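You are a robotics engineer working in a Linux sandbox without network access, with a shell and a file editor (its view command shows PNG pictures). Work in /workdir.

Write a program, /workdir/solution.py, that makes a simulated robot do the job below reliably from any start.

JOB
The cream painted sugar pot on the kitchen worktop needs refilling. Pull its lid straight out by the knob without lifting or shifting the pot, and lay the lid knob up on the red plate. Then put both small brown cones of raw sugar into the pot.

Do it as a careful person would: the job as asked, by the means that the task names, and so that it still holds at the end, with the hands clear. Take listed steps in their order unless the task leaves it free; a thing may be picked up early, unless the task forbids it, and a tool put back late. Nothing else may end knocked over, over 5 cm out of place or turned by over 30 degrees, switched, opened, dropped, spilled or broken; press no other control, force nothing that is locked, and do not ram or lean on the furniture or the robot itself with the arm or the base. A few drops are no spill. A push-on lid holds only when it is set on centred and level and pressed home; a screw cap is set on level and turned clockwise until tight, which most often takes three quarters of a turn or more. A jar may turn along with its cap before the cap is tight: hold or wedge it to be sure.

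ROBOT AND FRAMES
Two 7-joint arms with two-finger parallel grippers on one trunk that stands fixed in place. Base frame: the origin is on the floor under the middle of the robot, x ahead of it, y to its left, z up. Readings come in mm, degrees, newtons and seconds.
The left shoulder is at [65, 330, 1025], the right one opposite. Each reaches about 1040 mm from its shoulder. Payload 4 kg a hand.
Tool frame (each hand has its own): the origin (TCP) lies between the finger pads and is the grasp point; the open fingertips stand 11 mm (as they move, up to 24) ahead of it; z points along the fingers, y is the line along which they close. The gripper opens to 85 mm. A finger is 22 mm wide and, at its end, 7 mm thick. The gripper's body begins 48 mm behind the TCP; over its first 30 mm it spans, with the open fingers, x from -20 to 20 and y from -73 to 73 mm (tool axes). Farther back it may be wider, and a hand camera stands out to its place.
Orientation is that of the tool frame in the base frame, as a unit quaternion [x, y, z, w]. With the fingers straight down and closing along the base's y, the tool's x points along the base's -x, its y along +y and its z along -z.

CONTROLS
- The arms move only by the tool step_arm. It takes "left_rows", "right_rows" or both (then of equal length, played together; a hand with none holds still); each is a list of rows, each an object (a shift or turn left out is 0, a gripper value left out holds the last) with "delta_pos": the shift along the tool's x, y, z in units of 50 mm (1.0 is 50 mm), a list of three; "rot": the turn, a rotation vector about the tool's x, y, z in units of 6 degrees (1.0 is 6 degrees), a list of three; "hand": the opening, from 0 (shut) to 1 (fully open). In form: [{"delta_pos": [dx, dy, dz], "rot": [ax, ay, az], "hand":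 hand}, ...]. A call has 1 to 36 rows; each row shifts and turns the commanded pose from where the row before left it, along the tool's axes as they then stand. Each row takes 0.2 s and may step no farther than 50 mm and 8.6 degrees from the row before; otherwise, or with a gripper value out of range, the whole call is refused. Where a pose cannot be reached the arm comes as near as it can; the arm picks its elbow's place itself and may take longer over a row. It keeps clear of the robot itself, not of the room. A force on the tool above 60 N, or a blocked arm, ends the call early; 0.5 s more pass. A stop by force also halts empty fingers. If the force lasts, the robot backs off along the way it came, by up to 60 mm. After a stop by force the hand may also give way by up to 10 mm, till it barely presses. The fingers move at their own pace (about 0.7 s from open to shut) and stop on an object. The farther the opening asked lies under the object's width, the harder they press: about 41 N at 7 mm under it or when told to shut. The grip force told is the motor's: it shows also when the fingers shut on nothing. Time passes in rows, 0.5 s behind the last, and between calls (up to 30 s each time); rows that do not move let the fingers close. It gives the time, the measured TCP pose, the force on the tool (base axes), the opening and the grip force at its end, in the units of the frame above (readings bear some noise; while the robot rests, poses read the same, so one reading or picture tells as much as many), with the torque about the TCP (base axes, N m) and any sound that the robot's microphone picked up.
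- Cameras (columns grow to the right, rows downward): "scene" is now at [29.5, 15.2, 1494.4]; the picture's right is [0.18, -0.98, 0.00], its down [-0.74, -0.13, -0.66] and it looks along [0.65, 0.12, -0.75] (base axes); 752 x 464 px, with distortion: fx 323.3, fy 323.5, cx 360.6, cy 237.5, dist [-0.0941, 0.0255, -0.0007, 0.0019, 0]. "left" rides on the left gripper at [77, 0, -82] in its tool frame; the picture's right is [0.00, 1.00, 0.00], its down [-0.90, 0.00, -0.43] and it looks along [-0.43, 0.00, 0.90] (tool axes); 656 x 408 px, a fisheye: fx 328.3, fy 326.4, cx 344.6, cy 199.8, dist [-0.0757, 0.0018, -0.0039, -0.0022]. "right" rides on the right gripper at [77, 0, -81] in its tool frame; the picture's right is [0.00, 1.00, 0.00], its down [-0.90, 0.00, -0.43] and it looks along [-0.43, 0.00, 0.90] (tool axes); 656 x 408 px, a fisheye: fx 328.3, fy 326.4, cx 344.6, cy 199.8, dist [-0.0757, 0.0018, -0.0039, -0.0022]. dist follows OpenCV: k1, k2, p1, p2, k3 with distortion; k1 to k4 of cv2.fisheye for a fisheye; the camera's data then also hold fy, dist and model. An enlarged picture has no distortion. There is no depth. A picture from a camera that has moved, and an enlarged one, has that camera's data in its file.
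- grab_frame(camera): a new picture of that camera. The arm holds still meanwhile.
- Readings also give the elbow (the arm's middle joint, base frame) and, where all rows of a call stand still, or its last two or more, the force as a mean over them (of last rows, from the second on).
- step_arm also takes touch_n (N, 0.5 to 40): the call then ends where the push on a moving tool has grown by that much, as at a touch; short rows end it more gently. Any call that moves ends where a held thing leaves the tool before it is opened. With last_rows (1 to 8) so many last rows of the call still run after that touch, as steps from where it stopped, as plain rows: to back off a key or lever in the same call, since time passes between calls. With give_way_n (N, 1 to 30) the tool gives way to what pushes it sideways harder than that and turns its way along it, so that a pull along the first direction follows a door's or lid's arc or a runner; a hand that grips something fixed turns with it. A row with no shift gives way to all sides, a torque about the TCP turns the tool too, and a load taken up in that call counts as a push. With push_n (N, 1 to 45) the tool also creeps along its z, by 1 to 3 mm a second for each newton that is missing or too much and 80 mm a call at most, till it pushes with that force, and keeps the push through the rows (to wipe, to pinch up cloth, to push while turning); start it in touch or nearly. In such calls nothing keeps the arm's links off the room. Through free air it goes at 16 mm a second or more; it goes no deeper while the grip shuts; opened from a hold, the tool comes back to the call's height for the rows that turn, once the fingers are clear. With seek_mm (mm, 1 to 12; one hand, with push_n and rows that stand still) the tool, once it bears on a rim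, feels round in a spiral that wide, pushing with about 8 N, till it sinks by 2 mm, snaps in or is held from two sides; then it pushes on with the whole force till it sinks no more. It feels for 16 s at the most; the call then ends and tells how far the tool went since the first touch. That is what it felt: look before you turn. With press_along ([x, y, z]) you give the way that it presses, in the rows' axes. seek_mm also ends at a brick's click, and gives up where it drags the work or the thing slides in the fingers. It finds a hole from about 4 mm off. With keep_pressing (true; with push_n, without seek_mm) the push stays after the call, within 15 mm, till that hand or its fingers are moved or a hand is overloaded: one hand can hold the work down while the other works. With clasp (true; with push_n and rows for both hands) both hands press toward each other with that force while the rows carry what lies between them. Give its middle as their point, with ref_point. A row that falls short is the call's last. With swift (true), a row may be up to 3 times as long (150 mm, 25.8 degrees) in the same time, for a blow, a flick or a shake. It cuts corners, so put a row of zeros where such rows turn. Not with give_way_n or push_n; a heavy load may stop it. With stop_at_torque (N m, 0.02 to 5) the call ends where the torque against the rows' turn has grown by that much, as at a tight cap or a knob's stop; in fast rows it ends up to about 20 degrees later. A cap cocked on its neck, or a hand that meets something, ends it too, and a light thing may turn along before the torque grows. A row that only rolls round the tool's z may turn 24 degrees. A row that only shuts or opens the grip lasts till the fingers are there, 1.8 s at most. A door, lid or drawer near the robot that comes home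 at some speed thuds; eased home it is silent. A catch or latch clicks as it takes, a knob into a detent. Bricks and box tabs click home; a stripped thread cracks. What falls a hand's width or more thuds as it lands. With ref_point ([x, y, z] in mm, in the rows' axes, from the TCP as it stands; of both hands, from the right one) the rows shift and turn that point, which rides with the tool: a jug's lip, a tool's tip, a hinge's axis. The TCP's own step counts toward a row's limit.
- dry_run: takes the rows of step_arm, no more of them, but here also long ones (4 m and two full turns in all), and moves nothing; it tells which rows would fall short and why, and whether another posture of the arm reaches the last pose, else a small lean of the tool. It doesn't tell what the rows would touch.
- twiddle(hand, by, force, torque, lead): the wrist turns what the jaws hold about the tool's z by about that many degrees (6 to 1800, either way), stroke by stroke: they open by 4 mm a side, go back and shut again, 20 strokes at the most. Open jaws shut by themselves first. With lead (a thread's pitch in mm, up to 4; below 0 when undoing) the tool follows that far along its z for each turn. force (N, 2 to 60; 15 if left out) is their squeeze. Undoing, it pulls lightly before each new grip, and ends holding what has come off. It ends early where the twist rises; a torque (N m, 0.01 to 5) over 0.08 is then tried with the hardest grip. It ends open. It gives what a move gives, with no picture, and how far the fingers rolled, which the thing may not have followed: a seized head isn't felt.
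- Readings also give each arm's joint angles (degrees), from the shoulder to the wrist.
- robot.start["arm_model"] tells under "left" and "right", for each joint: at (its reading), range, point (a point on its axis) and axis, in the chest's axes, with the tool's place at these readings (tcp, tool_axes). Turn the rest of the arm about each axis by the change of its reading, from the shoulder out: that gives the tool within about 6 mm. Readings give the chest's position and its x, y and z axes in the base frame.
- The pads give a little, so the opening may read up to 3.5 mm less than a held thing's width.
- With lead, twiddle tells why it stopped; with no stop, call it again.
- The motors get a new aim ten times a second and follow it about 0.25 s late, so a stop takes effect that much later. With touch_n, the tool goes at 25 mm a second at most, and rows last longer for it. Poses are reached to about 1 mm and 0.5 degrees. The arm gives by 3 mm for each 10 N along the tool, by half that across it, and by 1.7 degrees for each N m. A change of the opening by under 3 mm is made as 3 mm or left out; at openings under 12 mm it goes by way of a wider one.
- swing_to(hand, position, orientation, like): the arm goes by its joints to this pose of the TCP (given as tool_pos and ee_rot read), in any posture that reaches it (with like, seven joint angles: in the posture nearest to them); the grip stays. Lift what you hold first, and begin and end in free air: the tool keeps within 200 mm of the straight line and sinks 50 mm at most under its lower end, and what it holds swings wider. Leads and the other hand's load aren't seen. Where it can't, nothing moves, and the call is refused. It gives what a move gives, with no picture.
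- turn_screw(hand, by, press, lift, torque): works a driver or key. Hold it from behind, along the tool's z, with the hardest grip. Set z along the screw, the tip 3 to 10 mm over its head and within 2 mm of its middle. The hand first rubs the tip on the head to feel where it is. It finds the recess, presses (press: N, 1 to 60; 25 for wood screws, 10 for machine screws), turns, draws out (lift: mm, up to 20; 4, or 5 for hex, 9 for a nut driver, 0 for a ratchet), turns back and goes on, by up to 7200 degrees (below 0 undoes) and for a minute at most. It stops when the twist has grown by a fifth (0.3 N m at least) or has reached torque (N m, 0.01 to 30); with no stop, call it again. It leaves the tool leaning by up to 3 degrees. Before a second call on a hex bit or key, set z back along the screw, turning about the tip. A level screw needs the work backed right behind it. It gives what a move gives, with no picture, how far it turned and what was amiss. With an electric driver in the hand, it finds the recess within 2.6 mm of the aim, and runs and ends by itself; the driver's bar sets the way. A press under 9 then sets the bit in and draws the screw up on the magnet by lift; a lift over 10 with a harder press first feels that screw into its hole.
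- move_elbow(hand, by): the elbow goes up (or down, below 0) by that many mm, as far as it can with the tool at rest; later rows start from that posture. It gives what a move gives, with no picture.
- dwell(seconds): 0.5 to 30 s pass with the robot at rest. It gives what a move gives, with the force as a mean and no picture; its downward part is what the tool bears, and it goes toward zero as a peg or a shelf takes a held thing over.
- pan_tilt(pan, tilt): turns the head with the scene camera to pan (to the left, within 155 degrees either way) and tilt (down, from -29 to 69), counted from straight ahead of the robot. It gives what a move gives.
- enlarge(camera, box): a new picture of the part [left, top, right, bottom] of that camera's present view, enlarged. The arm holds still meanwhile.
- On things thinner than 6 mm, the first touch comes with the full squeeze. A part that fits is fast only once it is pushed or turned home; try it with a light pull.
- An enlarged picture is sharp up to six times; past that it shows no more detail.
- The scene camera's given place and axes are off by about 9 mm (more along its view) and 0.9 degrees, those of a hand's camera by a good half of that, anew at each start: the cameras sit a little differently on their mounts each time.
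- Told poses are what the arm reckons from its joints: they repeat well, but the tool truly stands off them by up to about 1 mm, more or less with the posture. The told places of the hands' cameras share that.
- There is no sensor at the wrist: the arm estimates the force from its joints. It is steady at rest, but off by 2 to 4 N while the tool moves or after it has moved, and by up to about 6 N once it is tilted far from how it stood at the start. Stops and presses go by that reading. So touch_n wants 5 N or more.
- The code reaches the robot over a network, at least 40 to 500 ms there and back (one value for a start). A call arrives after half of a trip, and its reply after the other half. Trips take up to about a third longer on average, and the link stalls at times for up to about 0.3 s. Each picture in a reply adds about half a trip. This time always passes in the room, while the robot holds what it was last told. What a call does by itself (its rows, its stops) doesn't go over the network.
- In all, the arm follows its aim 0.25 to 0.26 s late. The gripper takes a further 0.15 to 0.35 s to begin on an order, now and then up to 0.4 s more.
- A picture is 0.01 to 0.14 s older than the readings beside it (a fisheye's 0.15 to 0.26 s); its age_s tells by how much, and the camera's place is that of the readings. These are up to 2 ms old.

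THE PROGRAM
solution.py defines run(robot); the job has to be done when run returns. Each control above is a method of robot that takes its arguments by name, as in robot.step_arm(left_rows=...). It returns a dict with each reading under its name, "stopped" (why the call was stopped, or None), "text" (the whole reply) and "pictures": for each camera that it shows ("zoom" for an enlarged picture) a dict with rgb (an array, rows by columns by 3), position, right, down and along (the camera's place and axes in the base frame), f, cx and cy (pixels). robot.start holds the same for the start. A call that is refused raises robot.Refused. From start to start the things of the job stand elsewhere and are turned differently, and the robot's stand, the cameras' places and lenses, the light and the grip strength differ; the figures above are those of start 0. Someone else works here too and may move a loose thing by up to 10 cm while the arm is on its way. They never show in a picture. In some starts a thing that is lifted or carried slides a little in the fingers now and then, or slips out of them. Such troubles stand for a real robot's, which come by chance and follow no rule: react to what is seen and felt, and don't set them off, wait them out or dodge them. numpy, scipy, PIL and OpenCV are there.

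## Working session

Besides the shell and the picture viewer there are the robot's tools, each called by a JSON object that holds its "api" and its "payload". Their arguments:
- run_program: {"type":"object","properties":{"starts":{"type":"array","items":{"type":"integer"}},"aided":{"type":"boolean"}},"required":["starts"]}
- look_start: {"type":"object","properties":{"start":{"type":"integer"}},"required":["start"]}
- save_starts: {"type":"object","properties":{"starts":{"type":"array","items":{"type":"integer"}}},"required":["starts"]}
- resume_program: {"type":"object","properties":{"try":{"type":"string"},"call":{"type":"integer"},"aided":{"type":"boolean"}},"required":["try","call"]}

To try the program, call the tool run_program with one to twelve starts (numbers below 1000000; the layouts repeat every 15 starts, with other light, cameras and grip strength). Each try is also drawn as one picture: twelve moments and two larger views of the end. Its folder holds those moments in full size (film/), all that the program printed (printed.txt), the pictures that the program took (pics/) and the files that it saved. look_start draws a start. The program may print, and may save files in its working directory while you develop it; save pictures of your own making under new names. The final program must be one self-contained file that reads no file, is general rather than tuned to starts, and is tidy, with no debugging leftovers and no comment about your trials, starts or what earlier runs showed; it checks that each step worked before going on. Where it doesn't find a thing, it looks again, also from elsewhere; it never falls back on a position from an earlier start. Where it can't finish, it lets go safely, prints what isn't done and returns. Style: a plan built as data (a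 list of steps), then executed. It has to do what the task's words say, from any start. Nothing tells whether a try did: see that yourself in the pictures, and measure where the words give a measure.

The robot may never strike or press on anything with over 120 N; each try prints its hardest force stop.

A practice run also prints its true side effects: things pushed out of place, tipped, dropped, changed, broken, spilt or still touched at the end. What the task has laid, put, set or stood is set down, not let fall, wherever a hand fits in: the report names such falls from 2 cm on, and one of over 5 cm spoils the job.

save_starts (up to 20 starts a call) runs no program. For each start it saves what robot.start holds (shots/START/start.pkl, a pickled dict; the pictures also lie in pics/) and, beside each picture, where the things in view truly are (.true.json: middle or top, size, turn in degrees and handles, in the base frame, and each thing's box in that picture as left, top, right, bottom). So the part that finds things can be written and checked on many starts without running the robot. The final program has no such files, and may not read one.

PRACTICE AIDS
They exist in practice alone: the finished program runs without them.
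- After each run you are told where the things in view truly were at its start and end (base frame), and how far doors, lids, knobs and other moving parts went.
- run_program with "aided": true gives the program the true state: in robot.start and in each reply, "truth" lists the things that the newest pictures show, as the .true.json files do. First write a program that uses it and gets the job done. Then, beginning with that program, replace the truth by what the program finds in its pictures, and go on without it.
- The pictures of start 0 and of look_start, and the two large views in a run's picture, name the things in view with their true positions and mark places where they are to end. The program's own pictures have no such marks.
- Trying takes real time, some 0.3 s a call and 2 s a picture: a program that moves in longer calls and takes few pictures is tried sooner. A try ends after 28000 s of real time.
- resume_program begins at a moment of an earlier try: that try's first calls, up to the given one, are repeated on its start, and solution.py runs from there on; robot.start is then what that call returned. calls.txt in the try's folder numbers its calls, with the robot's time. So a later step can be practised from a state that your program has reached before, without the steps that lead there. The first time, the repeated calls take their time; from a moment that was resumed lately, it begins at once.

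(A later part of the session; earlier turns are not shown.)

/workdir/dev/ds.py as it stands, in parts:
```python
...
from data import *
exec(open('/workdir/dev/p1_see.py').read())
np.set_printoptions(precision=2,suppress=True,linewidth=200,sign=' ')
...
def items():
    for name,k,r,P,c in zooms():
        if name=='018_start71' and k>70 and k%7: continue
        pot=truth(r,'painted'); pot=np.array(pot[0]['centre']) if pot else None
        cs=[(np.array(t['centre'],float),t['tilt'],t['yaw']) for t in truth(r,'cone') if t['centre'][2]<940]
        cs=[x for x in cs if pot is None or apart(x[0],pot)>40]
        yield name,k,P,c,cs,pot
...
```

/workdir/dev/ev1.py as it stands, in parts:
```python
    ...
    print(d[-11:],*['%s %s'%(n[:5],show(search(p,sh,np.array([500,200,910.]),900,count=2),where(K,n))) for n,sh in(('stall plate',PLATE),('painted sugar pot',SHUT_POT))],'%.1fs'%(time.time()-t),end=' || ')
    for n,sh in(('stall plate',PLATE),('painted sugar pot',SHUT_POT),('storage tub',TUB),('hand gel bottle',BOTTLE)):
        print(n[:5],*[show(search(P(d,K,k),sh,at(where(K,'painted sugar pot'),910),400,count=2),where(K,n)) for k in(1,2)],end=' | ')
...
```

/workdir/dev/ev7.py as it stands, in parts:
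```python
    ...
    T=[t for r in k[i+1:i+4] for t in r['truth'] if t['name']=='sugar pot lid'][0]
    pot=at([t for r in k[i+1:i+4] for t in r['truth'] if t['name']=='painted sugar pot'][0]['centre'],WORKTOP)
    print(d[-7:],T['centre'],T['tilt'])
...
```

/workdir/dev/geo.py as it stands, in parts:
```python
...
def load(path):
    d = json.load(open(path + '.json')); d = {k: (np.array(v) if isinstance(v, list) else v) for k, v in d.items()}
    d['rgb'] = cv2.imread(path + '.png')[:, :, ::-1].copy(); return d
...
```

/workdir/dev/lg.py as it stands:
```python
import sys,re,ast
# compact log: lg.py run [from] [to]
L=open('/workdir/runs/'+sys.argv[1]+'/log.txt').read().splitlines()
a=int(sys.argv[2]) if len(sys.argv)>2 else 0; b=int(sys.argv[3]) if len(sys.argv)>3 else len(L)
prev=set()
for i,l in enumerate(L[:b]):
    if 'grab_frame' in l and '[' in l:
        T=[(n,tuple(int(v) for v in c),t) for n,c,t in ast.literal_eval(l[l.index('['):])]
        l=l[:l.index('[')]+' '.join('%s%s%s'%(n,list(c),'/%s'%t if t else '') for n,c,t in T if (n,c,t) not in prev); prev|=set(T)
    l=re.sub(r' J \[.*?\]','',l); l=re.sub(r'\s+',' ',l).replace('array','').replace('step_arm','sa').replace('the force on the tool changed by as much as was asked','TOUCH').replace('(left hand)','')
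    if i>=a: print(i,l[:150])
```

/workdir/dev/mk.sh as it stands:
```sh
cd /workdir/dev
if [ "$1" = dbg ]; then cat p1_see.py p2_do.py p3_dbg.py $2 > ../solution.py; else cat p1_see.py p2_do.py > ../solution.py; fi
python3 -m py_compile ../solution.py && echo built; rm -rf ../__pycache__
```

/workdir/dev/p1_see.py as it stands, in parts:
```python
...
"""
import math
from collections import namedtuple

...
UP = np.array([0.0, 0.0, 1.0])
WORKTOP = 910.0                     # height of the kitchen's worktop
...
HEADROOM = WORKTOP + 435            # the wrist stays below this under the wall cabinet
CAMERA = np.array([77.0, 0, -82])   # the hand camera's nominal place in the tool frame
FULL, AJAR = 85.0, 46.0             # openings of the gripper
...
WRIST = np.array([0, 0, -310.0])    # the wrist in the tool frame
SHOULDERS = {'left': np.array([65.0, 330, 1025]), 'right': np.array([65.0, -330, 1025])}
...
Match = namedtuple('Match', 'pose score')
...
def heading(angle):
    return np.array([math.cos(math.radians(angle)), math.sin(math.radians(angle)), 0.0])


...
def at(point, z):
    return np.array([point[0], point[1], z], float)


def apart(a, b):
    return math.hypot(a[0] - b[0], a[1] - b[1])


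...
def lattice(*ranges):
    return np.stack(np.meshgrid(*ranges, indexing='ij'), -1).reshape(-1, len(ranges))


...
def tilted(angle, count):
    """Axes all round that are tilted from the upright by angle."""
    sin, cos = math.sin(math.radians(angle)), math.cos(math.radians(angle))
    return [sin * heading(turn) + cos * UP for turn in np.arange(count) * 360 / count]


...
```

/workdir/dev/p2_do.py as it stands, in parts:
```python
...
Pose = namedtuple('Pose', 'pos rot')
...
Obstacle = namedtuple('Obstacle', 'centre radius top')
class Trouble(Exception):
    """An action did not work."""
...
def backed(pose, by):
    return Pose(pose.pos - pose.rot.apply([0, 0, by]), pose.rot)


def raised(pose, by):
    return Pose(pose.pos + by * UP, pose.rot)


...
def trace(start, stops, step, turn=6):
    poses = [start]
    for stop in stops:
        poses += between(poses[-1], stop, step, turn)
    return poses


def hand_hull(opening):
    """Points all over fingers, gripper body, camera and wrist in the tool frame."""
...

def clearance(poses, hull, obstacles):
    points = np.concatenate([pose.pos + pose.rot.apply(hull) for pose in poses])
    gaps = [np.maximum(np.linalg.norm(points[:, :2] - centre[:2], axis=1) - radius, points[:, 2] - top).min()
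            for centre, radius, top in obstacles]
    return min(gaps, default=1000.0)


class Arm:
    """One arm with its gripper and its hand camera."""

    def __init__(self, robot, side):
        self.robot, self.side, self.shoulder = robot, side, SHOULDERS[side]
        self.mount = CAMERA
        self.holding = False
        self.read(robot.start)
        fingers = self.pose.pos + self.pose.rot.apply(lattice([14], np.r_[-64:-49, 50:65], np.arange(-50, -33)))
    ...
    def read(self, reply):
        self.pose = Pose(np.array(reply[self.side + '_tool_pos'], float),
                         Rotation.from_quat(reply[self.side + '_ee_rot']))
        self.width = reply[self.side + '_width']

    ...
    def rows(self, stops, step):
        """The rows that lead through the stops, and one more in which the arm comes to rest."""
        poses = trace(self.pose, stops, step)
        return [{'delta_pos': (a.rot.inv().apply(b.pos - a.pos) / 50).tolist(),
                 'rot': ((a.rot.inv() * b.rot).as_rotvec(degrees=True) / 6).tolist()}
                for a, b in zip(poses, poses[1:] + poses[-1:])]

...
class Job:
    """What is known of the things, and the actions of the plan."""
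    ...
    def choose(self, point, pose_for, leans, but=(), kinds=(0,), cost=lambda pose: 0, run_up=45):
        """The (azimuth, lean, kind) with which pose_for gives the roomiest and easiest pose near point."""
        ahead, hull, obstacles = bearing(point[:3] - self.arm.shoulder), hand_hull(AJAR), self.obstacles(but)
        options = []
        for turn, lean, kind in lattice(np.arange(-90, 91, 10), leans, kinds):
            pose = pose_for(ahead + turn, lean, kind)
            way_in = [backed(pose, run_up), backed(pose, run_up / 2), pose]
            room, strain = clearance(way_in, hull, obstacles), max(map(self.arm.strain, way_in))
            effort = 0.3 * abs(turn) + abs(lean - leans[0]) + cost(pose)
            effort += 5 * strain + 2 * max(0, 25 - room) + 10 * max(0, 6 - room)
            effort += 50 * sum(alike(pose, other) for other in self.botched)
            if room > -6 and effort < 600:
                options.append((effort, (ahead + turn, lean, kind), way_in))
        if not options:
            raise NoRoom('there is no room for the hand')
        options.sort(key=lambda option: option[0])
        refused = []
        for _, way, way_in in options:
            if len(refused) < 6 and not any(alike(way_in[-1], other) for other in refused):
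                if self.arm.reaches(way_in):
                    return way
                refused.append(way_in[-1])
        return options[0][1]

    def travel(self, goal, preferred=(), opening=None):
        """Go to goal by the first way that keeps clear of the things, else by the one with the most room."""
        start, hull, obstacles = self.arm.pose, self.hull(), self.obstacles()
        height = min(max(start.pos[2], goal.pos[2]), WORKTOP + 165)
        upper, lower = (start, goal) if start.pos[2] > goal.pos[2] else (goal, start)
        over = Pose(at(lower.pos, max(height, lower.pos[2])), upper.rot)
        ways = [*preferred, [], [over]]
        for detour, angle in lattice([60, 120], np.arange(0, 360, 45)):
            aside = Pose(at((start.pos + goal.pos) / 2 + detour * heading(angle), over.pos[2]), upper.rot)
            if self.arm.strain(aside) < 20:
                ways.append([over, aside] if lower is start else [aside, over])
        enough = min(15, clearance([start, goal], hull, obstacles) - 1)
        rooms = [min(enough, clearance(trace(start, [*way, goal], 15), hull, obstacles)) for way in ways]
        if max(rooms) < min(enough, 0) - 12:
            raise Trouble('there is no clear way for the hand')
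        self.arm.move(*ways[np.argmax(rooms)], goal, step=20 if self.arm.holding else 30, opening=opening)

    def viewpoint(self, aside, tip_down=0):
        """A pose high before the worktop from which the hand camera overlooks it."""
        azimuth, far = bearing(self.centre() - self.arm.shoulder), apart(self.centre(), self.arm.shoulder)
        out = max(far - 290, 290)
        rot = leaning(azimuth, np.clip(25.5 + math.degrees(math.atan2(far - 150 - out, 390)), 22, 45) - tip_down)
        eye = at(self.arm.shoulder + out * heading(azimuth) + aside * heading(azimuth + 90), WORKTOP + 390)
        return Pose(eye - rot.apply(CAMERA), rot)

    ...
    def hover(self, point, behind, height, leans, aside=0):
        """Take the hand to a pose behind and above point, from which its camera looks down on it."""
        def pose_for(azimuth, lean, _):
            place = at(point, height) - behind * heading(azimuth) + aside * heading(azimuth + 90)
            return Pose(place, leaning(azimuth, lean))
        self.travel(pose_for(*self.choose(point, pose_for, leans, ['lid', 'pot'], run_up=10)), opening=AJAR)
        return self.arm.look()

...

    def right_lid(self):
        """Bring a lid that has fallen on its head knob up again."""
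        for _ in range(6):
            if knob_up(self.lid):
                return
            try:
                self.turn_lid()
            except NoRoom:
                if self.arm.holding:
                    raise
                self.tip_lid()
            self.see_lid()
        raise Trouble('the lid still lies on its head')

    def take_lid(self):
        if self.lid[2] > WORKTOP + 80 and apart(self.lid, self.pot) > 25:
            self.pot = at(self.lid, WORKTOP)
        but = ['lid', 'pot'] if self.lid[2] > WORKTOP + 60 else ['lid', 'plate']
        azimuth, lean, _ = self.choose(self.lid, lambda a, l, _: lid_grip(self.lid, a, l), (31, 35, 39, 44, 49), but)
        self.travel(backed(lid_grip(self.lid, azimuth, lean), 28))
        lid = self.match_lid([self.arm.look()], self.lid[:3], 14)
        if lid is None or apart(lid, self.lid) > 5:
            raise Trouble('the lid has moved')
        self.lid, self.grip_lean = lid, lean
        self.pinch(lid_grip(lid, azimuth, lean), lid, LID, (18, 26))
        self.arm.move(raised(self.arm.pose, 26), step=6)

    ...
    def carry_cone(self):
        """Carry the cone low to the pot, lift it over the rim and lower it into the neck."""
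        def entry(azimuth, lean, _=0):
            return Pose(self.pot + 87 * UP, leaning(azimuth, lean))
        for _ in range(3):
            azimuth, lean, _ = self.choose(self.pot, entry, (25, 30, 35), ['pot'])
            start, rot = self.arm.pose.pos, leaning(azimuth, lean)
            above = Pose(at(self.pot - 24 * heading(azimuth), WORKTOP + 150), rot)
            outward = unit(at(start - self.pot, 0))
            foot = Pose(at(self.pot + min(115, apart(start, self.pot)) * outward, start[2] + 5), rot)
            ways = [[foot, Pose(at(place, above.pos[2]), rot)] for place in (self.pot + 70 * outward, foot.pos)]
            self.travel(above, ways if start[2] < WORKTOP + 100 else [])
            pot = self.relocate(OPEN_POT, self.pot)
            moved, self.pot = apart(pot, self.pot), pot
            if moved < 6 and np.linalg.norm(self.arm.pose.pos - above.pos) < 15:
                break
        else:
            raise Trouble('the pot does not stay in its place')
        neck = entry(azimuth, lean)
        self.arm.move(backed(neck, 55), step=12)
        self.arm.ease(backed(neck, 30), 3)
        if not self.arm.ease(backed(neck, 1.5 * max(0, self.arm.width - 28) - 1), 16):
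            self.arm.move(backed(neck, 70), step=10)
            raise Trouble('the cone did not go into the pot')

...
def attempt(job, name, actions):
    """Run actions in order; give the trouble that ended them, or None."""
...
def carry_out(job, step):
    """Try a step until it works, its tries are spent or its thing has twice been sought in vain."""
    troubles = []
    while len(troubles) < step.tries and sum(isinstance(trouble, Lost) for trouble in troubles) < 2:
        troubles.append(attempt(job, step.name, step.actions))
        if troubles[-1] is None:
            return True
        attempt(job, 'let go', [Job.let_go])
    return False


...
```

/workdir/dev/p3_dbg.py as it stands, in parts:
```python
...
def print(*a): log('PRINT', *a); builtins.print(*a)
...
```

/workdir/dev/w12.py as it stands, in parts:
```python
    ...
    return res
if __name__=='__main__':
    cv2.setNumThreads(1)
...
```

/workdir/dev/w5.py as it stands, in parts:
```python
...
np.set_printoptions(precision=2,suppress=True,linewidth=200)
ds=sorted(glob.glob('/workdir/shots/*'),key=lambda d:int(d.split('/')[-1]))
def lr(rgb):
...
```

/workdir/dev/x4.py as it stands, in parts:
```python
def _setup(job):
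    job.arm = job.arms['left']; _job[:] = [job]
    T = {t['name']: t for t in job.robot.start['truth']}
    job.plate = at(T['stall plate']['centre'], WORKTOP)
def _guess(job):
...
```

```bash
cd /workdir/dev; python3 lg.py 027_start141 44 125 | cut -c1-170
```

```text
44  grab_frame 5 lid[810, 186, 936]
45  scores 0.45 0.18 0.17 0.15
46  find_lid -> [809.3 186.1 914.2 0. 0. 1. ] 1.2s
47  find -> [809.5 186.3 910. ] 0.1s
48 == look_for_cones
49  sa 11 t 55.8 pos [532.6, 366.1, 1189.2] F [1.3, -0.8, -0.5] w 85.3 g 0.1 
50  grab_frame 6 
51  enlarge 7 [212, 99, 481, 358] 
52  find_cones -> [([563.5, 385.3, 928. , 0. , 0. , 1. , 63. ]), ([717. , 383.8, 928. , 0. , 0. , 1. , 62.4])] 1.2s
53 == take_cone
54  choose [ 0. 30. 0.]
55  sa 7 t 60.9 pos [652.2, 378.8, 1059.7] F [1.3, -1.0, 0.3] w 46.4 g 0.0 
56  grab_frame 8 
57  enlarge 9 [166, 12, 531, 373] 
58  find_cones -> [([717. , 384.5, 928. , 0. , 0. , 1. , 64.4])] 1.3s
59  choose [ 0. 25. 0.]
60  sa 4 t 65.6 pos [687.6, 382.4, 991.4] F [1.9, -0.3, -0.2] w 46.4 g 0.0 
61  grab_frame 10 sugar[742, 468, 928]
62  enlarge 11 [259, 124, 443, 308] 
63  find_cones -> [] 0.1s
64 PRINT put the first cone into the pot: the cone has moved
65 == let_go
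66  sa 5 t 68.9 pos [669.4, 380.5, 1032.9] F [0.9, -1.6, -0.5] w 46.4 g 0.0 
67 == look_for_cones
68  sa 8 t 71.4 pos [530.6, 366.4, 1187.7] F [0.7, 0.8, -0.3] w 85.3 g 0.1 
69  grab_frame 12 
70  enlarge 13 [212, 98, 481, 358] 
71  find_cones -> [([740.6, 467.4, 928. , 0. , 0. , 1. , 63.1]), ([563.4, 385.7, 928. , 0. , 0. , 1. , 62.3])] 1.4s
72 == take_cone
73  choose [20. 30. 0.]
74  sa 9 t 77.0 pos [686.1, 433.9, 1059.3] F [0.1, -0.3, 0.1] w 46.4 g 0.0 
75  grab_frame 14 
76  enlarge 15 [164, 12, 530, 376] 
77  find_cones -> [([742.1, 468.4, 928. , 0. , 0. , 1. , 59.7])] 0.9s
78  choose [40. 32. 0.]
79  sa 5 t 81.4 pos [719.2, 439.5, 988.6] F [1.7, 0.1, 0.6] w 46.4 g 0.1 
80  grab_frame 16 
81  enlarge 17 [259, 129, 441, 309] 
82  find_cones -> [([741.6, 468.4, 928. , 0. , 0. , 1. , 65.1])] 0.2s
83  sa 13 t 86.2 pos [733.1, 458.5, 949.5] F [1.1, 0.9, 0.4] w 46.4 g 0.0 
84  sa 1 t 88.2 pos [733.8, 458.5, 950.0] F [2.0, 0.8, 0.4] w 26.5 g 43.3 
85  sa 4 t 89.9 pos [733.4, 458.5, 968.0] F [1.5, -0.3, -0.4] w 26.5 g 43.8 
86 == put_cone
87  choose [ 0. 25. 0.]
88  sa 10 t 93.3 pos [791.0, 363.4, 1058.5] F [0.4, 0.6, -0.6] w 26.5 g 44.3 
89  grab_frame 18 pot[833, 339, 965]/20 sugar[801, 363, 1035]/7
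90  find -> [837.9 333.3 910. ] 0.1s
91  choose [ 0. 25. 0.]
92  sa 3 t 96.1 pos [814.6, 332.7, 1060.1] F [1.2, -1.0, -0.1] w 26.5 g 43.7 
93  grab_frame 19 pot[860, 303, 960]/67 sugar[824, 333, 1037]/7
94  find -> None 0.1s
95  sa 16 t 100.8 pos [544.3, 356.0, 1187.7] F [1.1, -0.9, -0.8] w 25.2 g 43.6 
96  grab_frame 20 lid[809, 185, 936] plate[809, 186, 918] pot[870, 306, 959]/70 sugar[564, 354, 1167]/12
97  find -> [818.4 317.1 910. ] 0.1s
98  choose [ 0. 25. 0.]
99  sa 16 t 104.5 pos [682.2, 334.6, 1117.1] F [2.2, -0.7, -0.4] w 0.0 g 35.6 stopped in row 9 : the held thing left the tool; the commanded pose is now 
100  sa 1 t 106.0 pos [682.2, 334.6, 1117.0] F [1.6, -0.5, -0.7] w 19.9 g 0.0 
101 == check_pot
102  sa 2 t 107.3 pos [681.3, 334.4, 1118.0] F [1.2, -0.4, 0.1] w 19.9 g 0.1 
103  choose [ 0. 30. 0.]
104  sa 5 t 109.8 pos [768.8, 318.5, 1061.5] F [1.8, 0.3, 0.0] w 46.0 g 0.0 
105  grab_frame 21 sugar[684, 306, 924]/99
106  find -> None 0.1s
107 PRINT put the first cone into the pot: the pot is out of sight
108 == let_go
109 == look_for_cones
110  sa 10 t 113.4 pos [536.1, 350.0, 1188.1] F [1.7, 0.8, -1.6] w 84.8 g 0.0 
111  grab_frame 22 
112  enlarge 23 [224, 99, 491, 358] 
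113  find_cones -> [([563.5, 385.3, 928. , 0. , 0. , 1. , 62.1]), ([684.1, 305.4, 923.8, 0.2, -1. , -0.2, 53.7])] 1.3s
114 == take_cone
115  choose [ 0. 30. 0.]
116  sa 7 t 118.7 pos [619.1, 308.4, 1059.3] F [1.2, -1.2, -0.2] w 46.0 g 0.0 
117  grab_frame 24 
118  enlarge 25 [165, 11, 531, 374] 
119  find_cones -> [([684.6, 305.2, 923.8, 0.2, -1. , -0. , 45.3])] 1.2s
120  choose [10. 15. 0.]
121  sa 5 t 123.5 pos [668.3, 302.3, 981.9] F [2.4, -0.7, 0.3] w 52.7 g 0.1 
122  grab_frame 26 
123  enlarge 27 [249, 126, 446, 315] 
124  find_cones -> [([684.2, 305.9, 923.8, 0.3, -1. , -0. , 56.5])] 0.3s
```

```bash
cd /workdir/dev; python3 - <<'E'
s=open('p2_do.py').read()
def rep(a,b):
    global s
    assert s.count(a)==1,a
    s=s.replace(a,b)
a=s.index('def clearance('); b=s.index('class Arm:')
s=s[:a]+'''def gaps(poses, hull, obstacles):
    """For each obstacle, how near the hull comes to it in any of the poses."""
    points = np.concatenate([pose.pos + pose.rot.apply(hull) for pose in poses])
    return np.array([np.maximum(np.hypot(*(points[:, :2] - centre[:2]).T) - radius, points[:, 2] - top).min()
                     for centre, radius, top in obstacles])


def exits(pose, other):
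    """Ways up from a pose toward another: none, straight up with or without turning, or backward."""
    yield []
    for height in (WORKTOP + 110, WORKTOP + 165):
        rise = height - pose.pos[2]
        if rise > 10:
            yield from ([Pose(pose.pos + rise * UP, other.rot)], [raised(pose, rise)], [backed(pose, 1.1 * rise)])


def ways(start, goal):
    """Lists of poses to pass between start and goal, the plainest first."""
    ends = [(out, into) for out in exits(start, goal) for into in exits(goal, start)]
    ends.sort(key=lambda end: len(end[0] + end[1]))
    yield from (out + into for out, into in ends)
    middle = at((start.pos + goal.pos) / 2, WORKTOP + 165)
    for detour, angle in lattice([60, 120], np.arange(0, 360, 45)):
        for (out, into), rot in itertools.product(ends[:13], (start.rot, goal.rot)):
            yield out + [Pose(middle + detour * heading(angle), rot)] + into


'''+s[b:]
rep("room, strain = clearance(way_in, hull, obstacles),","room, strain = gaps(way_in, hull, obstacles).min(initial=99),")
a=s.index('    def travel('); b=s.index('    def viewpoint(')
s=s[:a]+'''    def travel(self, goal, preferred=(), opening=None):
        """Go to goal by the first way that keeps well clear of the things, else by the one with the most room."""
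        start, hull, obstacles = self.arm.pose, self.hull(), self.obstacles()
        wanted = np.minimum(15, gaps([start, goal], hull, obstacles) - 2)
        strain = max(20, self.arm.strain(start), self.arm.strain(goal))
        best, least_lack = None, math.inf
        for way in itertools.chain(preferred, ways(start, goal)):
            if all(self.arm.strain(pose) <= strain for pose in way):
                room = gaps(trace(start, [*way, goal], 10), hull, obstacles)
                lack = (wanted - room).max(initial=0)
                if lack < least_lack and all(room > np.minimum(wanted - 2, 4)):
                    best, least_lack = way, lack
                if least_lack == 0:
                    break
        if best is None:
            raise Trouble('there is no clear way for the hand')
        self.arm.move(*best, goal, step=20 if self.arm.holding else 30, opening=opening)

'''+s[b:]
rep('''            ways = [[foot, Pose(at(place, above.pos[2]), rot)] for place in (self.pot + 70 * outward, foot.pos)]
            self.travel(above, ways if start[2] < WORKTOP + 100 else [])''','''            low = [[Pose(foot, turned), Pose(at(crest, above.pos[2]), turned)]
                   for turned in (rot, self.arm.pose.rot) for crest in (self.pot + 70 * outward, foot)]
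            self.travel(above, low if start[2] < WORKTOP + 100 else [])''')
rep("foot = Pose(at(self.pot + min(115, apart(start, self.pot)) * outward, start[2] + 5), rot)","foot = at(self.pot + min(115, apart(start, self.pot)) * outward, start[2] + 5)")
rep('''        troubles.append(attempt(job, step.name, step.actions))
        if troubles[-1] is None:
            return True
        attempt(job, 'let go', [Job.let_go])
''','''        troubles.append(attempt(job, step.name, [Job.let_go, *step.actions] if troubles else step.actions))
        if troubles[-1] is None:
            return True
''')
open('p2_do.py','w').write(s)
s=open('p1_see.py').read()
rep("import math\n","import itertools\nimport math\n")
open('p1_see.py','w').write(s)
E
cat > mock.py <<'E'
"""Kinematic mock: perception replaced by truth; reports true clearances of executed rows."""
import json,glob,sys,time,collections
exec(open('/workdir/dev/p1_see.py').read()+open('/workdir/dev/p2_do.py').read())
np.set_printoptions(precision=0,suppress=True,linewidth=200)
def layouts():
    L={}
    for d in glob.glob('/workdir/shots/*'):
        for f in glob.glob(d+'/pics/*.true.json'):
            for t in json.load(open(f))['things']:
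                e=L.setdefault(int(d.split('/')[-1])%15,{})
                if 'cone' in t['name']:
                    c=e.setdefault('cones',[])
                    if all(apart(x,t['centre'])>10 for x in c): c.append(np.array(t['centre']))
                else: e[t['name']]=np.array(t['centre']); e[t['name']+'_yaw']=t['yaw']
    return L
class R:
    class Refused(Exception): pass
class MArm(Arm):
    def __init__(s,W): s.W=W; s.side='left'; s.shoulder=SHOULDERS['left']; s.mount=CAMERA; s.holding=False; s.width=85
    def reaches(s,stops): return True
    def move(s,*stops,step=30,opening=None,**o):
        if opening is not None: s.width=opening
        poses=trace(s.pose,stops,4,3); s.pose=stops[-1]; s.W.check(poses)
    def play(s,rows,**o):
        if rows[0]['hand']==0: s.width=s.W.grab()
        else: s.width=rows[0]['hand']*85; s.W.drop()
    def look(s): return None
    def close_up(s,*a): return None
class World:
    def __init__(w,e,cones,lid=None):
        w.pot=at(e['painted sugar pot'],WORKTOP); w.plate=at(e['stall plate'],WORKTOP)
        w.tub=at(e['storage tub'],WORKTOP); w.bottle=at(e['hand gel bottle'],WORKTOP)
        w.cones=list(cones); w.lid=lid; w.held=None; w.worst={}; w.where=''
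        j=w.job=Job.__new__(Job); j.robot=R; j.arm=MArm(w); j.pot=w.pot; j.plate=w.plate; j.lid=lid
        j.clutter=[Obstacle(w.tub,79,WORKTOP+162),Obstacle(w.bottle,52,WORKTOP+275)]
        j.cones=[];j.visits=[];j.botched=[];j.cones_left=len(cones);j.sugar_seen=0;j.load=None;j.taken_at=None;j.grip_lean=None
        j.arm.pose=j.viewpoint(0)
        j.scan=lambda p,c,r:[Match(x,.6) for x in w.cones if apart(x,c)<r]
        j.match_lid=lambda p,c,r:w.lid if apart(w.lid,c)<r else None
        j.relocate=lambda s,p:p
        def look():
            j.travel(j.viewpoint(70),opening=FULL); j.cones=[Match(x,.6) for x in w.cones]
        j.look=look
    def grab(w):
        p=w.job.arm.pose.pos; d=[apart(c,p) for c in w.cones]
        if d and min(d)<25 and 'cone' in w.where: w.held=w.cones.pop(int(np.argmin(d))); return 27 if w.held[5]>.7 else 34
        w.held='lid'; return 22 if w.lid[5]>.5 else 12
    def drop(w):
        if isinstance(w.held,str): w.lid=np.r_[w.plate+6*UP,UP]
        w.held=None
    def check(w,poses):
        j=w.job; hull=hand_hull(j.arm.width)
        if j.arm.holding and j.load is not None: hull=np.r_[hull,j.load]
        P=np.concatenate([p.pos+p.rot.apply(hull) for p in poses])
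        def note(n,g):
            if len(g) and g.min()<w.worst.get(n,(99,))[0]: w.worst[n]=(round(g.min()),w.where)
        r=np.hypot(*(P[:,:2]-w.pot[:2]).T); z=P[:,2]-WORKTOP
        tcp=np.repeat([apart(p.pos,w.pot)<35 and p.pos[2]<1056 for p in poses],len(hull))
        if not('lid' in w.where and j.arm.holding and apart(poses[0].pos,w.pot)<20):
            note('pot',np.maximum(r-np.interp(z,[0,40,80,92],[31,52,42,44]),z-92)[~tcp])
        note('tub',np.maximum(np.hypot(*(P[:,:2]-w.tub[:2]).T)-np.interp(z,[0,149,150],[62,72,75]),z-162))
        note('bottle',np.maximum(np.hypot(*(P[:,:2]-w.bottle[:2]).T)-np.interp(z,[0,200,215],[45,45,20]),z-275))
        note('plate',np.maximum(np.hypot(*(P[:,:2]-w.plate[:2]).T)-99,z-17)[np.hypot(*(P[:,:2]-w.plate[:2]).T)>80])
        note('head',np.array([HEADROOM+45-(p.pos+p.rot.apply(WRIST))[2] for p in poses if apart(p.pos+p.rot.apply(WRIST),SHOULDERS['left'])>apart(w.pot,SHOULDERS['left'])-200]))
        if 'cone' in w.where: note('lid',np.maximum(np.hypot(*(P[:,:2]-w.lid[:2]).T)-np.interp(P[:,2]-w.lid[2],[3,26],[44,11]),P[:,2]-w.lid[2]-40))
    def do(w,name,f):
        w.where=name; f()
def free(w,p,r):
    return apart(p,w['painted sugar pot'])>45+r and apart(p,w['stall plate'])>97+r and apart(p,w['storage tub'])>66+r and apart(p,w['hand gel bottle'])>40+r
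def cone_trial(seed):
    rng=np.random.default_rng(seed); lay=seed%15; e=L[lay]
    while True:
        k=rng.integers(2); p=e['cones'][k]+rng.uniform(40,100)*heading(rng.uniform(0,360))
        if free(e,p,22) and apart(p,e['cones'][1-k])>45: break
    kind=[0,0,99,180][seed//15%4]
    c=np.r_[at(p,928),UP if kind==0 else -UP] if kind!=99 else np.r_[at(p,923.8),tilted(99.3,36)[rng.integers(36)]]
    w=World(e,[c,np.r_[e['cones'][1-k],UP]],np.r_[at(e['stall plate'],916),UP]); j=w.job; err=''; t=time.process_time()
    try:
        w.do('cone look',j.look)
        for _ in range(2):
            w.do('cone take',j.take_cone); w.do('cone put',j.put_cone)
            w.where='cone out'; j.arm.move(backed(j.arm.pose,50)); j.hover(j.pot,50,WORKTOP+152,(25,30,35))
    except Trouble as x: err=w.where+': '+str(x)
    return seed,lay,kind,p[:2],[round(apart(p,x)) for x in (w.pot,w.tub,w.bottle,w.plate)],w.worst,err,time.process_time()-t
def lid_trial(seed):
    rng=np.random.default_rng(seed); lay=seed%15; e=L[lay]; pot=at(e['painted sugar pot'],WORKTOP); plate=at(e['stall plate'],WORKTOP)
    kind=['pot','up','up','over','over'][seed//15%5]
    while True:
        p=pot+rng.uniform(0,1)*(plate-pot)+rng.uniform(0,110)*heading(rng.uniform(0,360))
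        if apart(p,plate)<40 or free(e,p,40) and all(apart(p,c)>62 for c in e['cones']): break
    g=6*(apart(p,plate)<75)
    lid=np.r_[pot+92*UP,UP] if kind=='pot' else np.r_[p+g*UP,UP] if kind=='up' else np.r_[p+(34+g)*UP,tilted(134,36)[rng.integers(36)]]
    w=World(e,[np.r_[c,UP] for c in e['cones']],lid); j=w.job; err=''; t=time.process_time()
    tip=j.tip_lid
    def tip2(): w.where='lid tip'; tip(); w.lid=j.lid.copy(); w.where='lid right'
    j.tip_lid=tip2
    try:
        for n in ('see_lid','right_lid','take_lid','lay_lid'): w.do('lid '+n,getattr(j,n))
    except Trouble as x: err=w.where+': '+str(x)
    return seed,lay,kind,p[:2],[round(apart(p,x)) for x in (w.pot,w.tub,w.bottle,w.plate)],w.worst,err,time.process_time()-t
L=layouts()
if __name__=='__main__':
    from multiprocessing import Pool
    res=Pool(2).map(cone_trial if sys.argv[1]=='cone' else lid_trial,range(int(sys.argv[2]),int(sys.argv[3])))
    bad=0
    for r in res:
        low={k:v for k,v in r[5].items() if v[0]<3}
        if low or r[6]: print(*r[:5],low,r[6]); bad+=1
    print(bad,'of',len(res),'cpu',np.percentile([r[7] for r in res],[50,90,100]))
E
time python3 mock.py cone 0 300
```

```text
Traceback (most recent call last):
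  File "/workdir/dev/mock.py", line 101, in <module>
    L=layouts()
  File "/workdir/dev/mock.py", line 14, in layouts
    else: e[t['name']]=np.array(t['centre']); e[t['name']+'_yaw']=t['yaw']
                                                                  ~^^^^^^^
KeyError: 'yaw'

real	0m0.702s
user	0m0.581s
sys	0m0.117s
```

```bash
cd /workdir/dev; ls -la; cat mock.py; wc -l p1_see.py p2_do.py
```

```text
total 420
drwxr-xr-x 2 agent agent  4096 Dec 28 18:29 .
drwxr-xr-x 7 agent agent  4096 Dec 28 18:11 ..
-rw-r--r-- 1 agent agent  2127 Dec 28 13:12 base.py
-rw-r--r-- 1 agent agent  1967 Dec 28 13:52 c1.py
-rw-r--r-- 1 agent agent   868 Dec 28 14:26 c2.py
-rw-r--r-- 1 agent agent  1328 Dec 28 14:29 data.py
-rw-r--r-- 1 agent agent  2147 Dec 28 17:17 ds.py
-rw-r--r-- 1 agent agent  1920 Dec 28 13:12 e1.py
-rw-r--r-- 1 agent agent  1564 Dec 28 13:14 e2.py
-rw-r--r-- 1 agent agent  2904 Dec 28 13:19 e3.py
-rw-r--r-- 1 agent agent  7241 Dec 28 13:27 e4.py
-rw-r--r-- 1 agent agent  7238 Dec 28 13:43 e5.py
-rw-r--r-- 1 agent agent   803 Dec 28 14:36 ev.py
-rw-r--r-- 1 agent agent   594 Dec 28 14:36 ev1.py
-rw-r--r-- 1 agent agent  1125 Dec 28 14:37 ev2.py
-rw-r--r-- 1 agent agent   828 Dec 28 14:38 ev3.py
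-rw-r--r-- 1 agent agent   909 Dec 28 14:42 ev4.py
-rw-r--r-- 1 agent agent  1932 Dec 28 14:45 ev5.py
-rw-r--r-- 1 agent agent   923 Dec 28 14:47 ev6.py
-rw-r--r-- 1 agent agent  1208 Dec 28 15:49 ev7.py
-rw-r--r-- 1 agent agent  1598 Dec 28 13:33 events.py
-rw-r--r-- 1 agent agent   971 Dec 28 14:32 f1.py
-rw-r--r-- 1 agent agent  1576 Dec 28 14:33 f2.py
-rw-r--r-- 1 agent agent   680 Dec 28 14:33 f3.py
-rw-r--r-- 1 agent agent  2198 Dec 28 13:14 geo.py
-rw-r--r-- 1 agent agent  1659 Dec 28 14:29 k1.py
-rw-r--r-- 1 agent agent   998 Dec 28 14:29 k2.py
-rw-r--r-- 1 agent agent  1200 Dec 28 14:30 k3.py
-rw-r--r-- 1 agent agent  1684 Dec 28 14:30 k4.py
-rw-r--r-- 1 agent agent   751 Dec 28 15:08 lg.py
-rw-r--r-- 1 agent agent  2373 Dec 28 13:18 m1.py
-rw-r--r-- 1 agent agent   217 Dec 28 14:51 mk.sh
-rw-r--r-- 1 agent agent  6623 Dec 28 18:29 mock.py
-rw-r--r-- 1 agent agent   617 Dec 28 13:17 mont.py
-rw-r--r-- 1 agent agent 18459 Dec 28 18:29 p1_see.py
-rw-r--r-- 1 agent agent 15868 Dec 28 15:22 p1_v1.bak
-rw-r--r-- 1 agent agent 17079 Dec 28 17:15 p1_v2.bak
-rw-r--r-- 1 agent agent 36784 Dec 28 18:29 p2_do.py
-rw-r--r-- 1 agent agent 27764 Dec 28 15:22 p2_v1.bak
-rw-r--r-- 1 agent agent 33475 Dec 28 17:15 p2_v2.bak
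-rw-r--r-- 1 agent agent  2946 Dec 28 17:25 p3_dbg.py
-rw-r--r-- 1 agent agent   101 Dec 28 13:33 quiet.py
-rw-r--r-- 1 agent agent   595 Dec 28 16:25 sm.py
-rw-r--r-- 1 agent agent  1089 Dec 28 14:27 t1.py
-rw-r--r-- 1 agent agent   749 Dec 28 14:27 t2.py
-rw-r--r-- 1 agent agent  1185 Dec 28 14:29 t3.py
-rw-r--r-- 1 agent agent   394 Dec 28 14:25 v1.py
-rw-r--r-- 1 agent agent  5970 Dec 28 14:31 vis.py
-rw-r--r-- 1 agent agent   494 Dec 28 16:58 w1.py
-rw-r--r-- 1 agent agent   949 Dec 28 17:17 w10.py
-rw-r--r-- 1 agent agent  1104 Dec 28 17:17 w11.py
-rw-r--r-- 1 agent agent  2165 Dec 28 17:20 w12.py
-rw-r--r-- 1 agent agent  1296 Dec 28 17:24 w13.py
-rw-r--r-- 1 agent agent   429 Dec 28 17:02 w2.py
-rw-r--r-- 1 agent agent  1439 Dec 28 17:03 w3.py
-rw-r--r-- 1 agent agent  1469 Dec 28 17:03 w4.py
-rw-r--r-- 1 agent agent  1592 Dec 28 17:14 w5.py
-rw-r--r-- 1 agent agent   736 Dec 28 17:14 w6.py
-rw-r--r-- 1 agent agent   730 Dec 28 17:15 w7.py
-rw-r--r-- 1 agent agent  1683 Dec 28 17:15 w8.py
-rw-r--r-- 1 agent agent   508 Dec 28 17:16 w9.py
-rw-r--r-- 1 agent agent   285 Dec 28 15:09 x1.py
-rw-r--r-- 1 agent agent  2036 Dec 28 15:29 x2.py
-rw-r--r-- 1 agent agent   885 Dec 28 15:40 x3.py
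-rw-r--r-- 1 agent agent   540 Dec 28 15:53 x4.py
-rw-r--r-- 1 agent agent  1274 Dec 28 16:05 x5.py
-rw-r--r-- 1 agent agent  1396 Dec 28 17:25 x6.py
-rw-r--r-- 1 agent agent  1573 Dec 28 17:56 x7.py
"""Kinematic mock: perception replaced by truth; reports true clearances of executed rows."""
import json,glob,sys,time,collections
exec(open('/workdir/dev/p1_see.py').read()+open('/workdir/dev/p2_do.py').read())
np.set_printoptions(precision=0,suppress=True,linewidth=200)
def layouts():
    L={}
    for d in glob.glob('/workdir/shots/*'):
        for f in glob.glob(d+'/pics/*.true.json'):
            for t in json.load(open(f))['things']:
                e=L.setdefault(int(d.split('/')[-1])%15,{})
                if 'cone' in t['name']:
                    c=e.setdefault('cones',[])
                    if all(apart(x,t['centre'])>10 for x in c): c.append(np.array(t['centre']))
                else: e[t['name']]=np.array(t['centre']); e[t['name']+'_yaw']=t['yaw']
    return L
class R:
    class Refused(Exception): pass
class MArm(Arm):
    def __init__(s,W): s.W=W; s.side='left'; s.shoulder=SHOULDERS['left']; s.mount=CAMERA; s.holding=False; s.width=85
    def reaches(s,stops): return True
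    def move(s,*stops,step=30,opening=None,**o):
        if opening is not None: s.width=opening
        poses=trace(s.pose,stops,4,3); s.pose=stops[-1]; s.W.check(poses)
    def play(s,rows,**o):
        if rows[0]['hand']==0: s.width=s.W.grab()
        else: s.width=rows[0]['hand']*85; s.W.drop()
    def look(s): return None
    def close_up(s,*a): return None
class World:
    def __init__(w,e,cones,lid=None):
        w.pot=at(e['painted sugar pot'],WORKTOP); w.plate=at(e['stall plate'],WORKTOP)
        w.tub=at(e['storage tub'],WORKTOP); w.bottle=at(e['hand gel bottle'],WORKTOP)
        w.cones=list(cones); w.lid=lid; w.held=None; w.worst={}; w.where=''
        j=w.job=Job.__new__(Job); j.robot=R; j.arm=MArm(w); j.pot=w.pot; j.plate=w.plate; j.lid=lid
        j.clutter=[Obstacle(w.tub,79,WORKTOP+162),Obstacle(w.bottle,52,WORKTOP+275)]
        j.cones=[];j.visits=[];j.botched=[];j.cones_left=len(cones);j.sugar_seen=0;j.load=None;j.taken_at=None;j.grip_lean=None
        j.arm.pose=j.viewpoint(0)
        j.scan=lambda p,c,r:[Match(x,.6) for x in w.cones if apart(x,c)<r]
        j.match_lid=lambda p,c,r:w.lid if apart(w.lid,c)<r else None
        j.relocate=lambda s,p:p
        def look():
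            j.travel(j.viewpoint(70),opening=FULL); j.cones=[Match(x,.6) for x in w.cones]
        j.look=look
    def grab(w):
        p=w.job.arm.pose.pos; d=[apart(c,p) for c in w.cones]
        if d and min(d)<25 and 'cone' in w.where: w.held=w.cones.pop(int(np.argmin(d))); return 27 if w.held[5]>.7 else 34
        w.held='lid'; return 22 if w.lid[5]>.5 else 12
    def drop(w):
        if isinstance(w.held,str): w.lid=np.r_[w.plate+6*UP,UP]
        w.held=None
    def check(w,poses):
        j=w.job; hull=hand_hull(j.arm.width)
        if j.arm.holding and j.load is not None: hull=np.r_[hull,j.load]
        P=np.concatenate([p.pos+p.rot.apply(hull) for p in poses])
        def note(n,g):
            if len(g) and g.min()<w.worst.get(n,(99,))[0]: w.worst[n]=(round(g.min()),w.where)
        r=np.hypot(*(P[:,:2]-w.pot[:2]).T); z=P[:,2]-WORKTOP
        tcp=np.repeat([apart(p.pos,w.pot)<35 and p.pos[2]<1056 for p in poses],len(hull))
        if not('lid' in w.where and j.arm.holding and apart(poses[0].pos,w.pot)<20):
            note('pot',np.maximum(r-np.interp(z,[0,40,80,92],[31,52,42,44]),z-92)[~tcp])
        note('tub',np.maximum(np.hypot(*(P[:,:2]-w.tub[:2]).T)-np.interp(z,[0,149,150],[62,72,75]),z-162))
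        note('bottle',np.maximum(np.hypot(*(P[:,:2]-w.bottle[:2]).T)-np.interp(z,[0,200,215],[45,45,20]),z-275))
        note('plate',np.maximum(np.hypot(*(P[:,:2]-w.plate[:2]).T)-99,z-17)[np.hypot(*(P[:,:2]-w.plate[:2]).T)>80])
        note('head',np.array([HEADROOM+45-(p.pos+p.rot.apply(WRIST))[2] for p in poses if apart(p.pos+p.rot.apply(WRIST),SHOULDERS['left'])>apart(w.pot,SHOULDERS['left'])-200]))
        if 'cone' in w.where: note('lid',np.maximum(np.hypot(*(P[:,:2]-w.lid[:2]).T)-np.interp(P[:,2]-w.lid[2],[3,26],[44,11]),P[:,2]-w.lid[2]-40))
    def do(w,name,f):
        w.where=name; f()
def free(w,p,r):
    return apart(p,w['painted sugar pot'])>45+r and apart(p,w['stall plate'])>97+r and apart(p,w['storage tub'])>66+r and apart(p,w['hand gel bottle'])>40+r
def cone_trial(seed):
    rng=np.random.default_rng(seed); lay=seed%15; e=L[lay]
    while True:
        k=rng.integers(2); p=e['cones'][k]+rng.uniform(40,100)*heading(rng.uniform(0,360))
        if free(e,p,22) and apart(p,e['cones'][1-k])>45: break
    kind=[0,0,99,180][seed//15%4]
    c=np.r_[at(p,928),UP if kind==0 else -UP] if kind!=99 else np.r_[at(p,923.8),tilted(99.3,36)[rng.integers(36)]]
    w=World(e,[c,np.r_[e['cones'][1-k],UP]],np.r_[at(e['stall plate'],916),UP]); j=w.job; err=''; t=time.process_time()
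    try:
        w.do('cone look',j.look)
        for _ in range(2):
            w.do('cone take',j.take_cone); w.do('cone put',j.put_cone)
            w.where='cone out'; j.arm.move(backed(j.arm.pose,50)); j.hover(j.pot,50,WORKTOP+152,(25,30,35))
    except Trouble as x: err=w.where+': '+str(x)
    return seed,lay,kind,p[:2],[round(apart(p,x)) for x in (w.pot,w.tub,w.bottle,w.plate)],w.worst,err,time.process_time()-t
def lid_trial(seed):
    rng=np.random.default_rng(seed); lay=seed%15; e=L[lay]; pot=at(e['painted sugar pot'],WORKTOP); plate=at(e['stall plate'],WORKTOP)
    kind=['pot','up','up','over','over'][seed//15%5]
    while True:
        p=pot+rng.uniform(0,1)*(plate-pot)+rng.uniform(0,110)*heading(rng.uniform(0,360))
        if apart(p,plate)<40 or free(e,p,40) and all(apart(p,c)>62 for c in e['cones']): break
    g=6*(apart(p,plate)<75)
    lid=np.r_[pot+92*UP,UP] if kind=='pot' else np.r_[p+g*UP,UP] if kind=='up' else np.r_[p+(34+g)*UP,tilted(134,36)[rng.integers(36)]]
    w=World(e,[np.r_[c,UP] for c in e['cones']],lid); j=w.job; err=''; t=time.process_time()
    tip=j.tip_lid
    def tip2(): w.where='lid tip'; tip(); w.lid=j.lid.copy(); w.where='lid right'
    j.tip_lid=tip2
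    try:
        for n in ('see_lid','right_lid','take_lid','lay_lid'): w.do('lid '+n,getattr(j,n))
    except Trouble as x: err=w.where+': '+str(x)
    return seed,lay,kind,p[:2],[round(apart(p,x)) for x in (w.pot,w.tub,w.bottle,w.plate)],w.worst,err,time.process_time()-t
L=layouts()
if __name__=='__main__':
    from multiprocessing import Pool
    res=Pool(2).map(cone_trial if sys.argv[1]=='cone' else lid_trial,range(int(sys.argv[2]),int(sys.argv[3])))
    bad=0
    for r in res:
        low={k:v for k,v in r[5].items() if v[0]<3}
        if low or r[6]: print(*r[:5],low,r[6]); bad+=1
    print(bad,'of',len(res),'cpu',np.percentile([r[7] for r in res],[50,90,100]))
  366 p1_see.py
  765 p2_do.py
 1131 total
```

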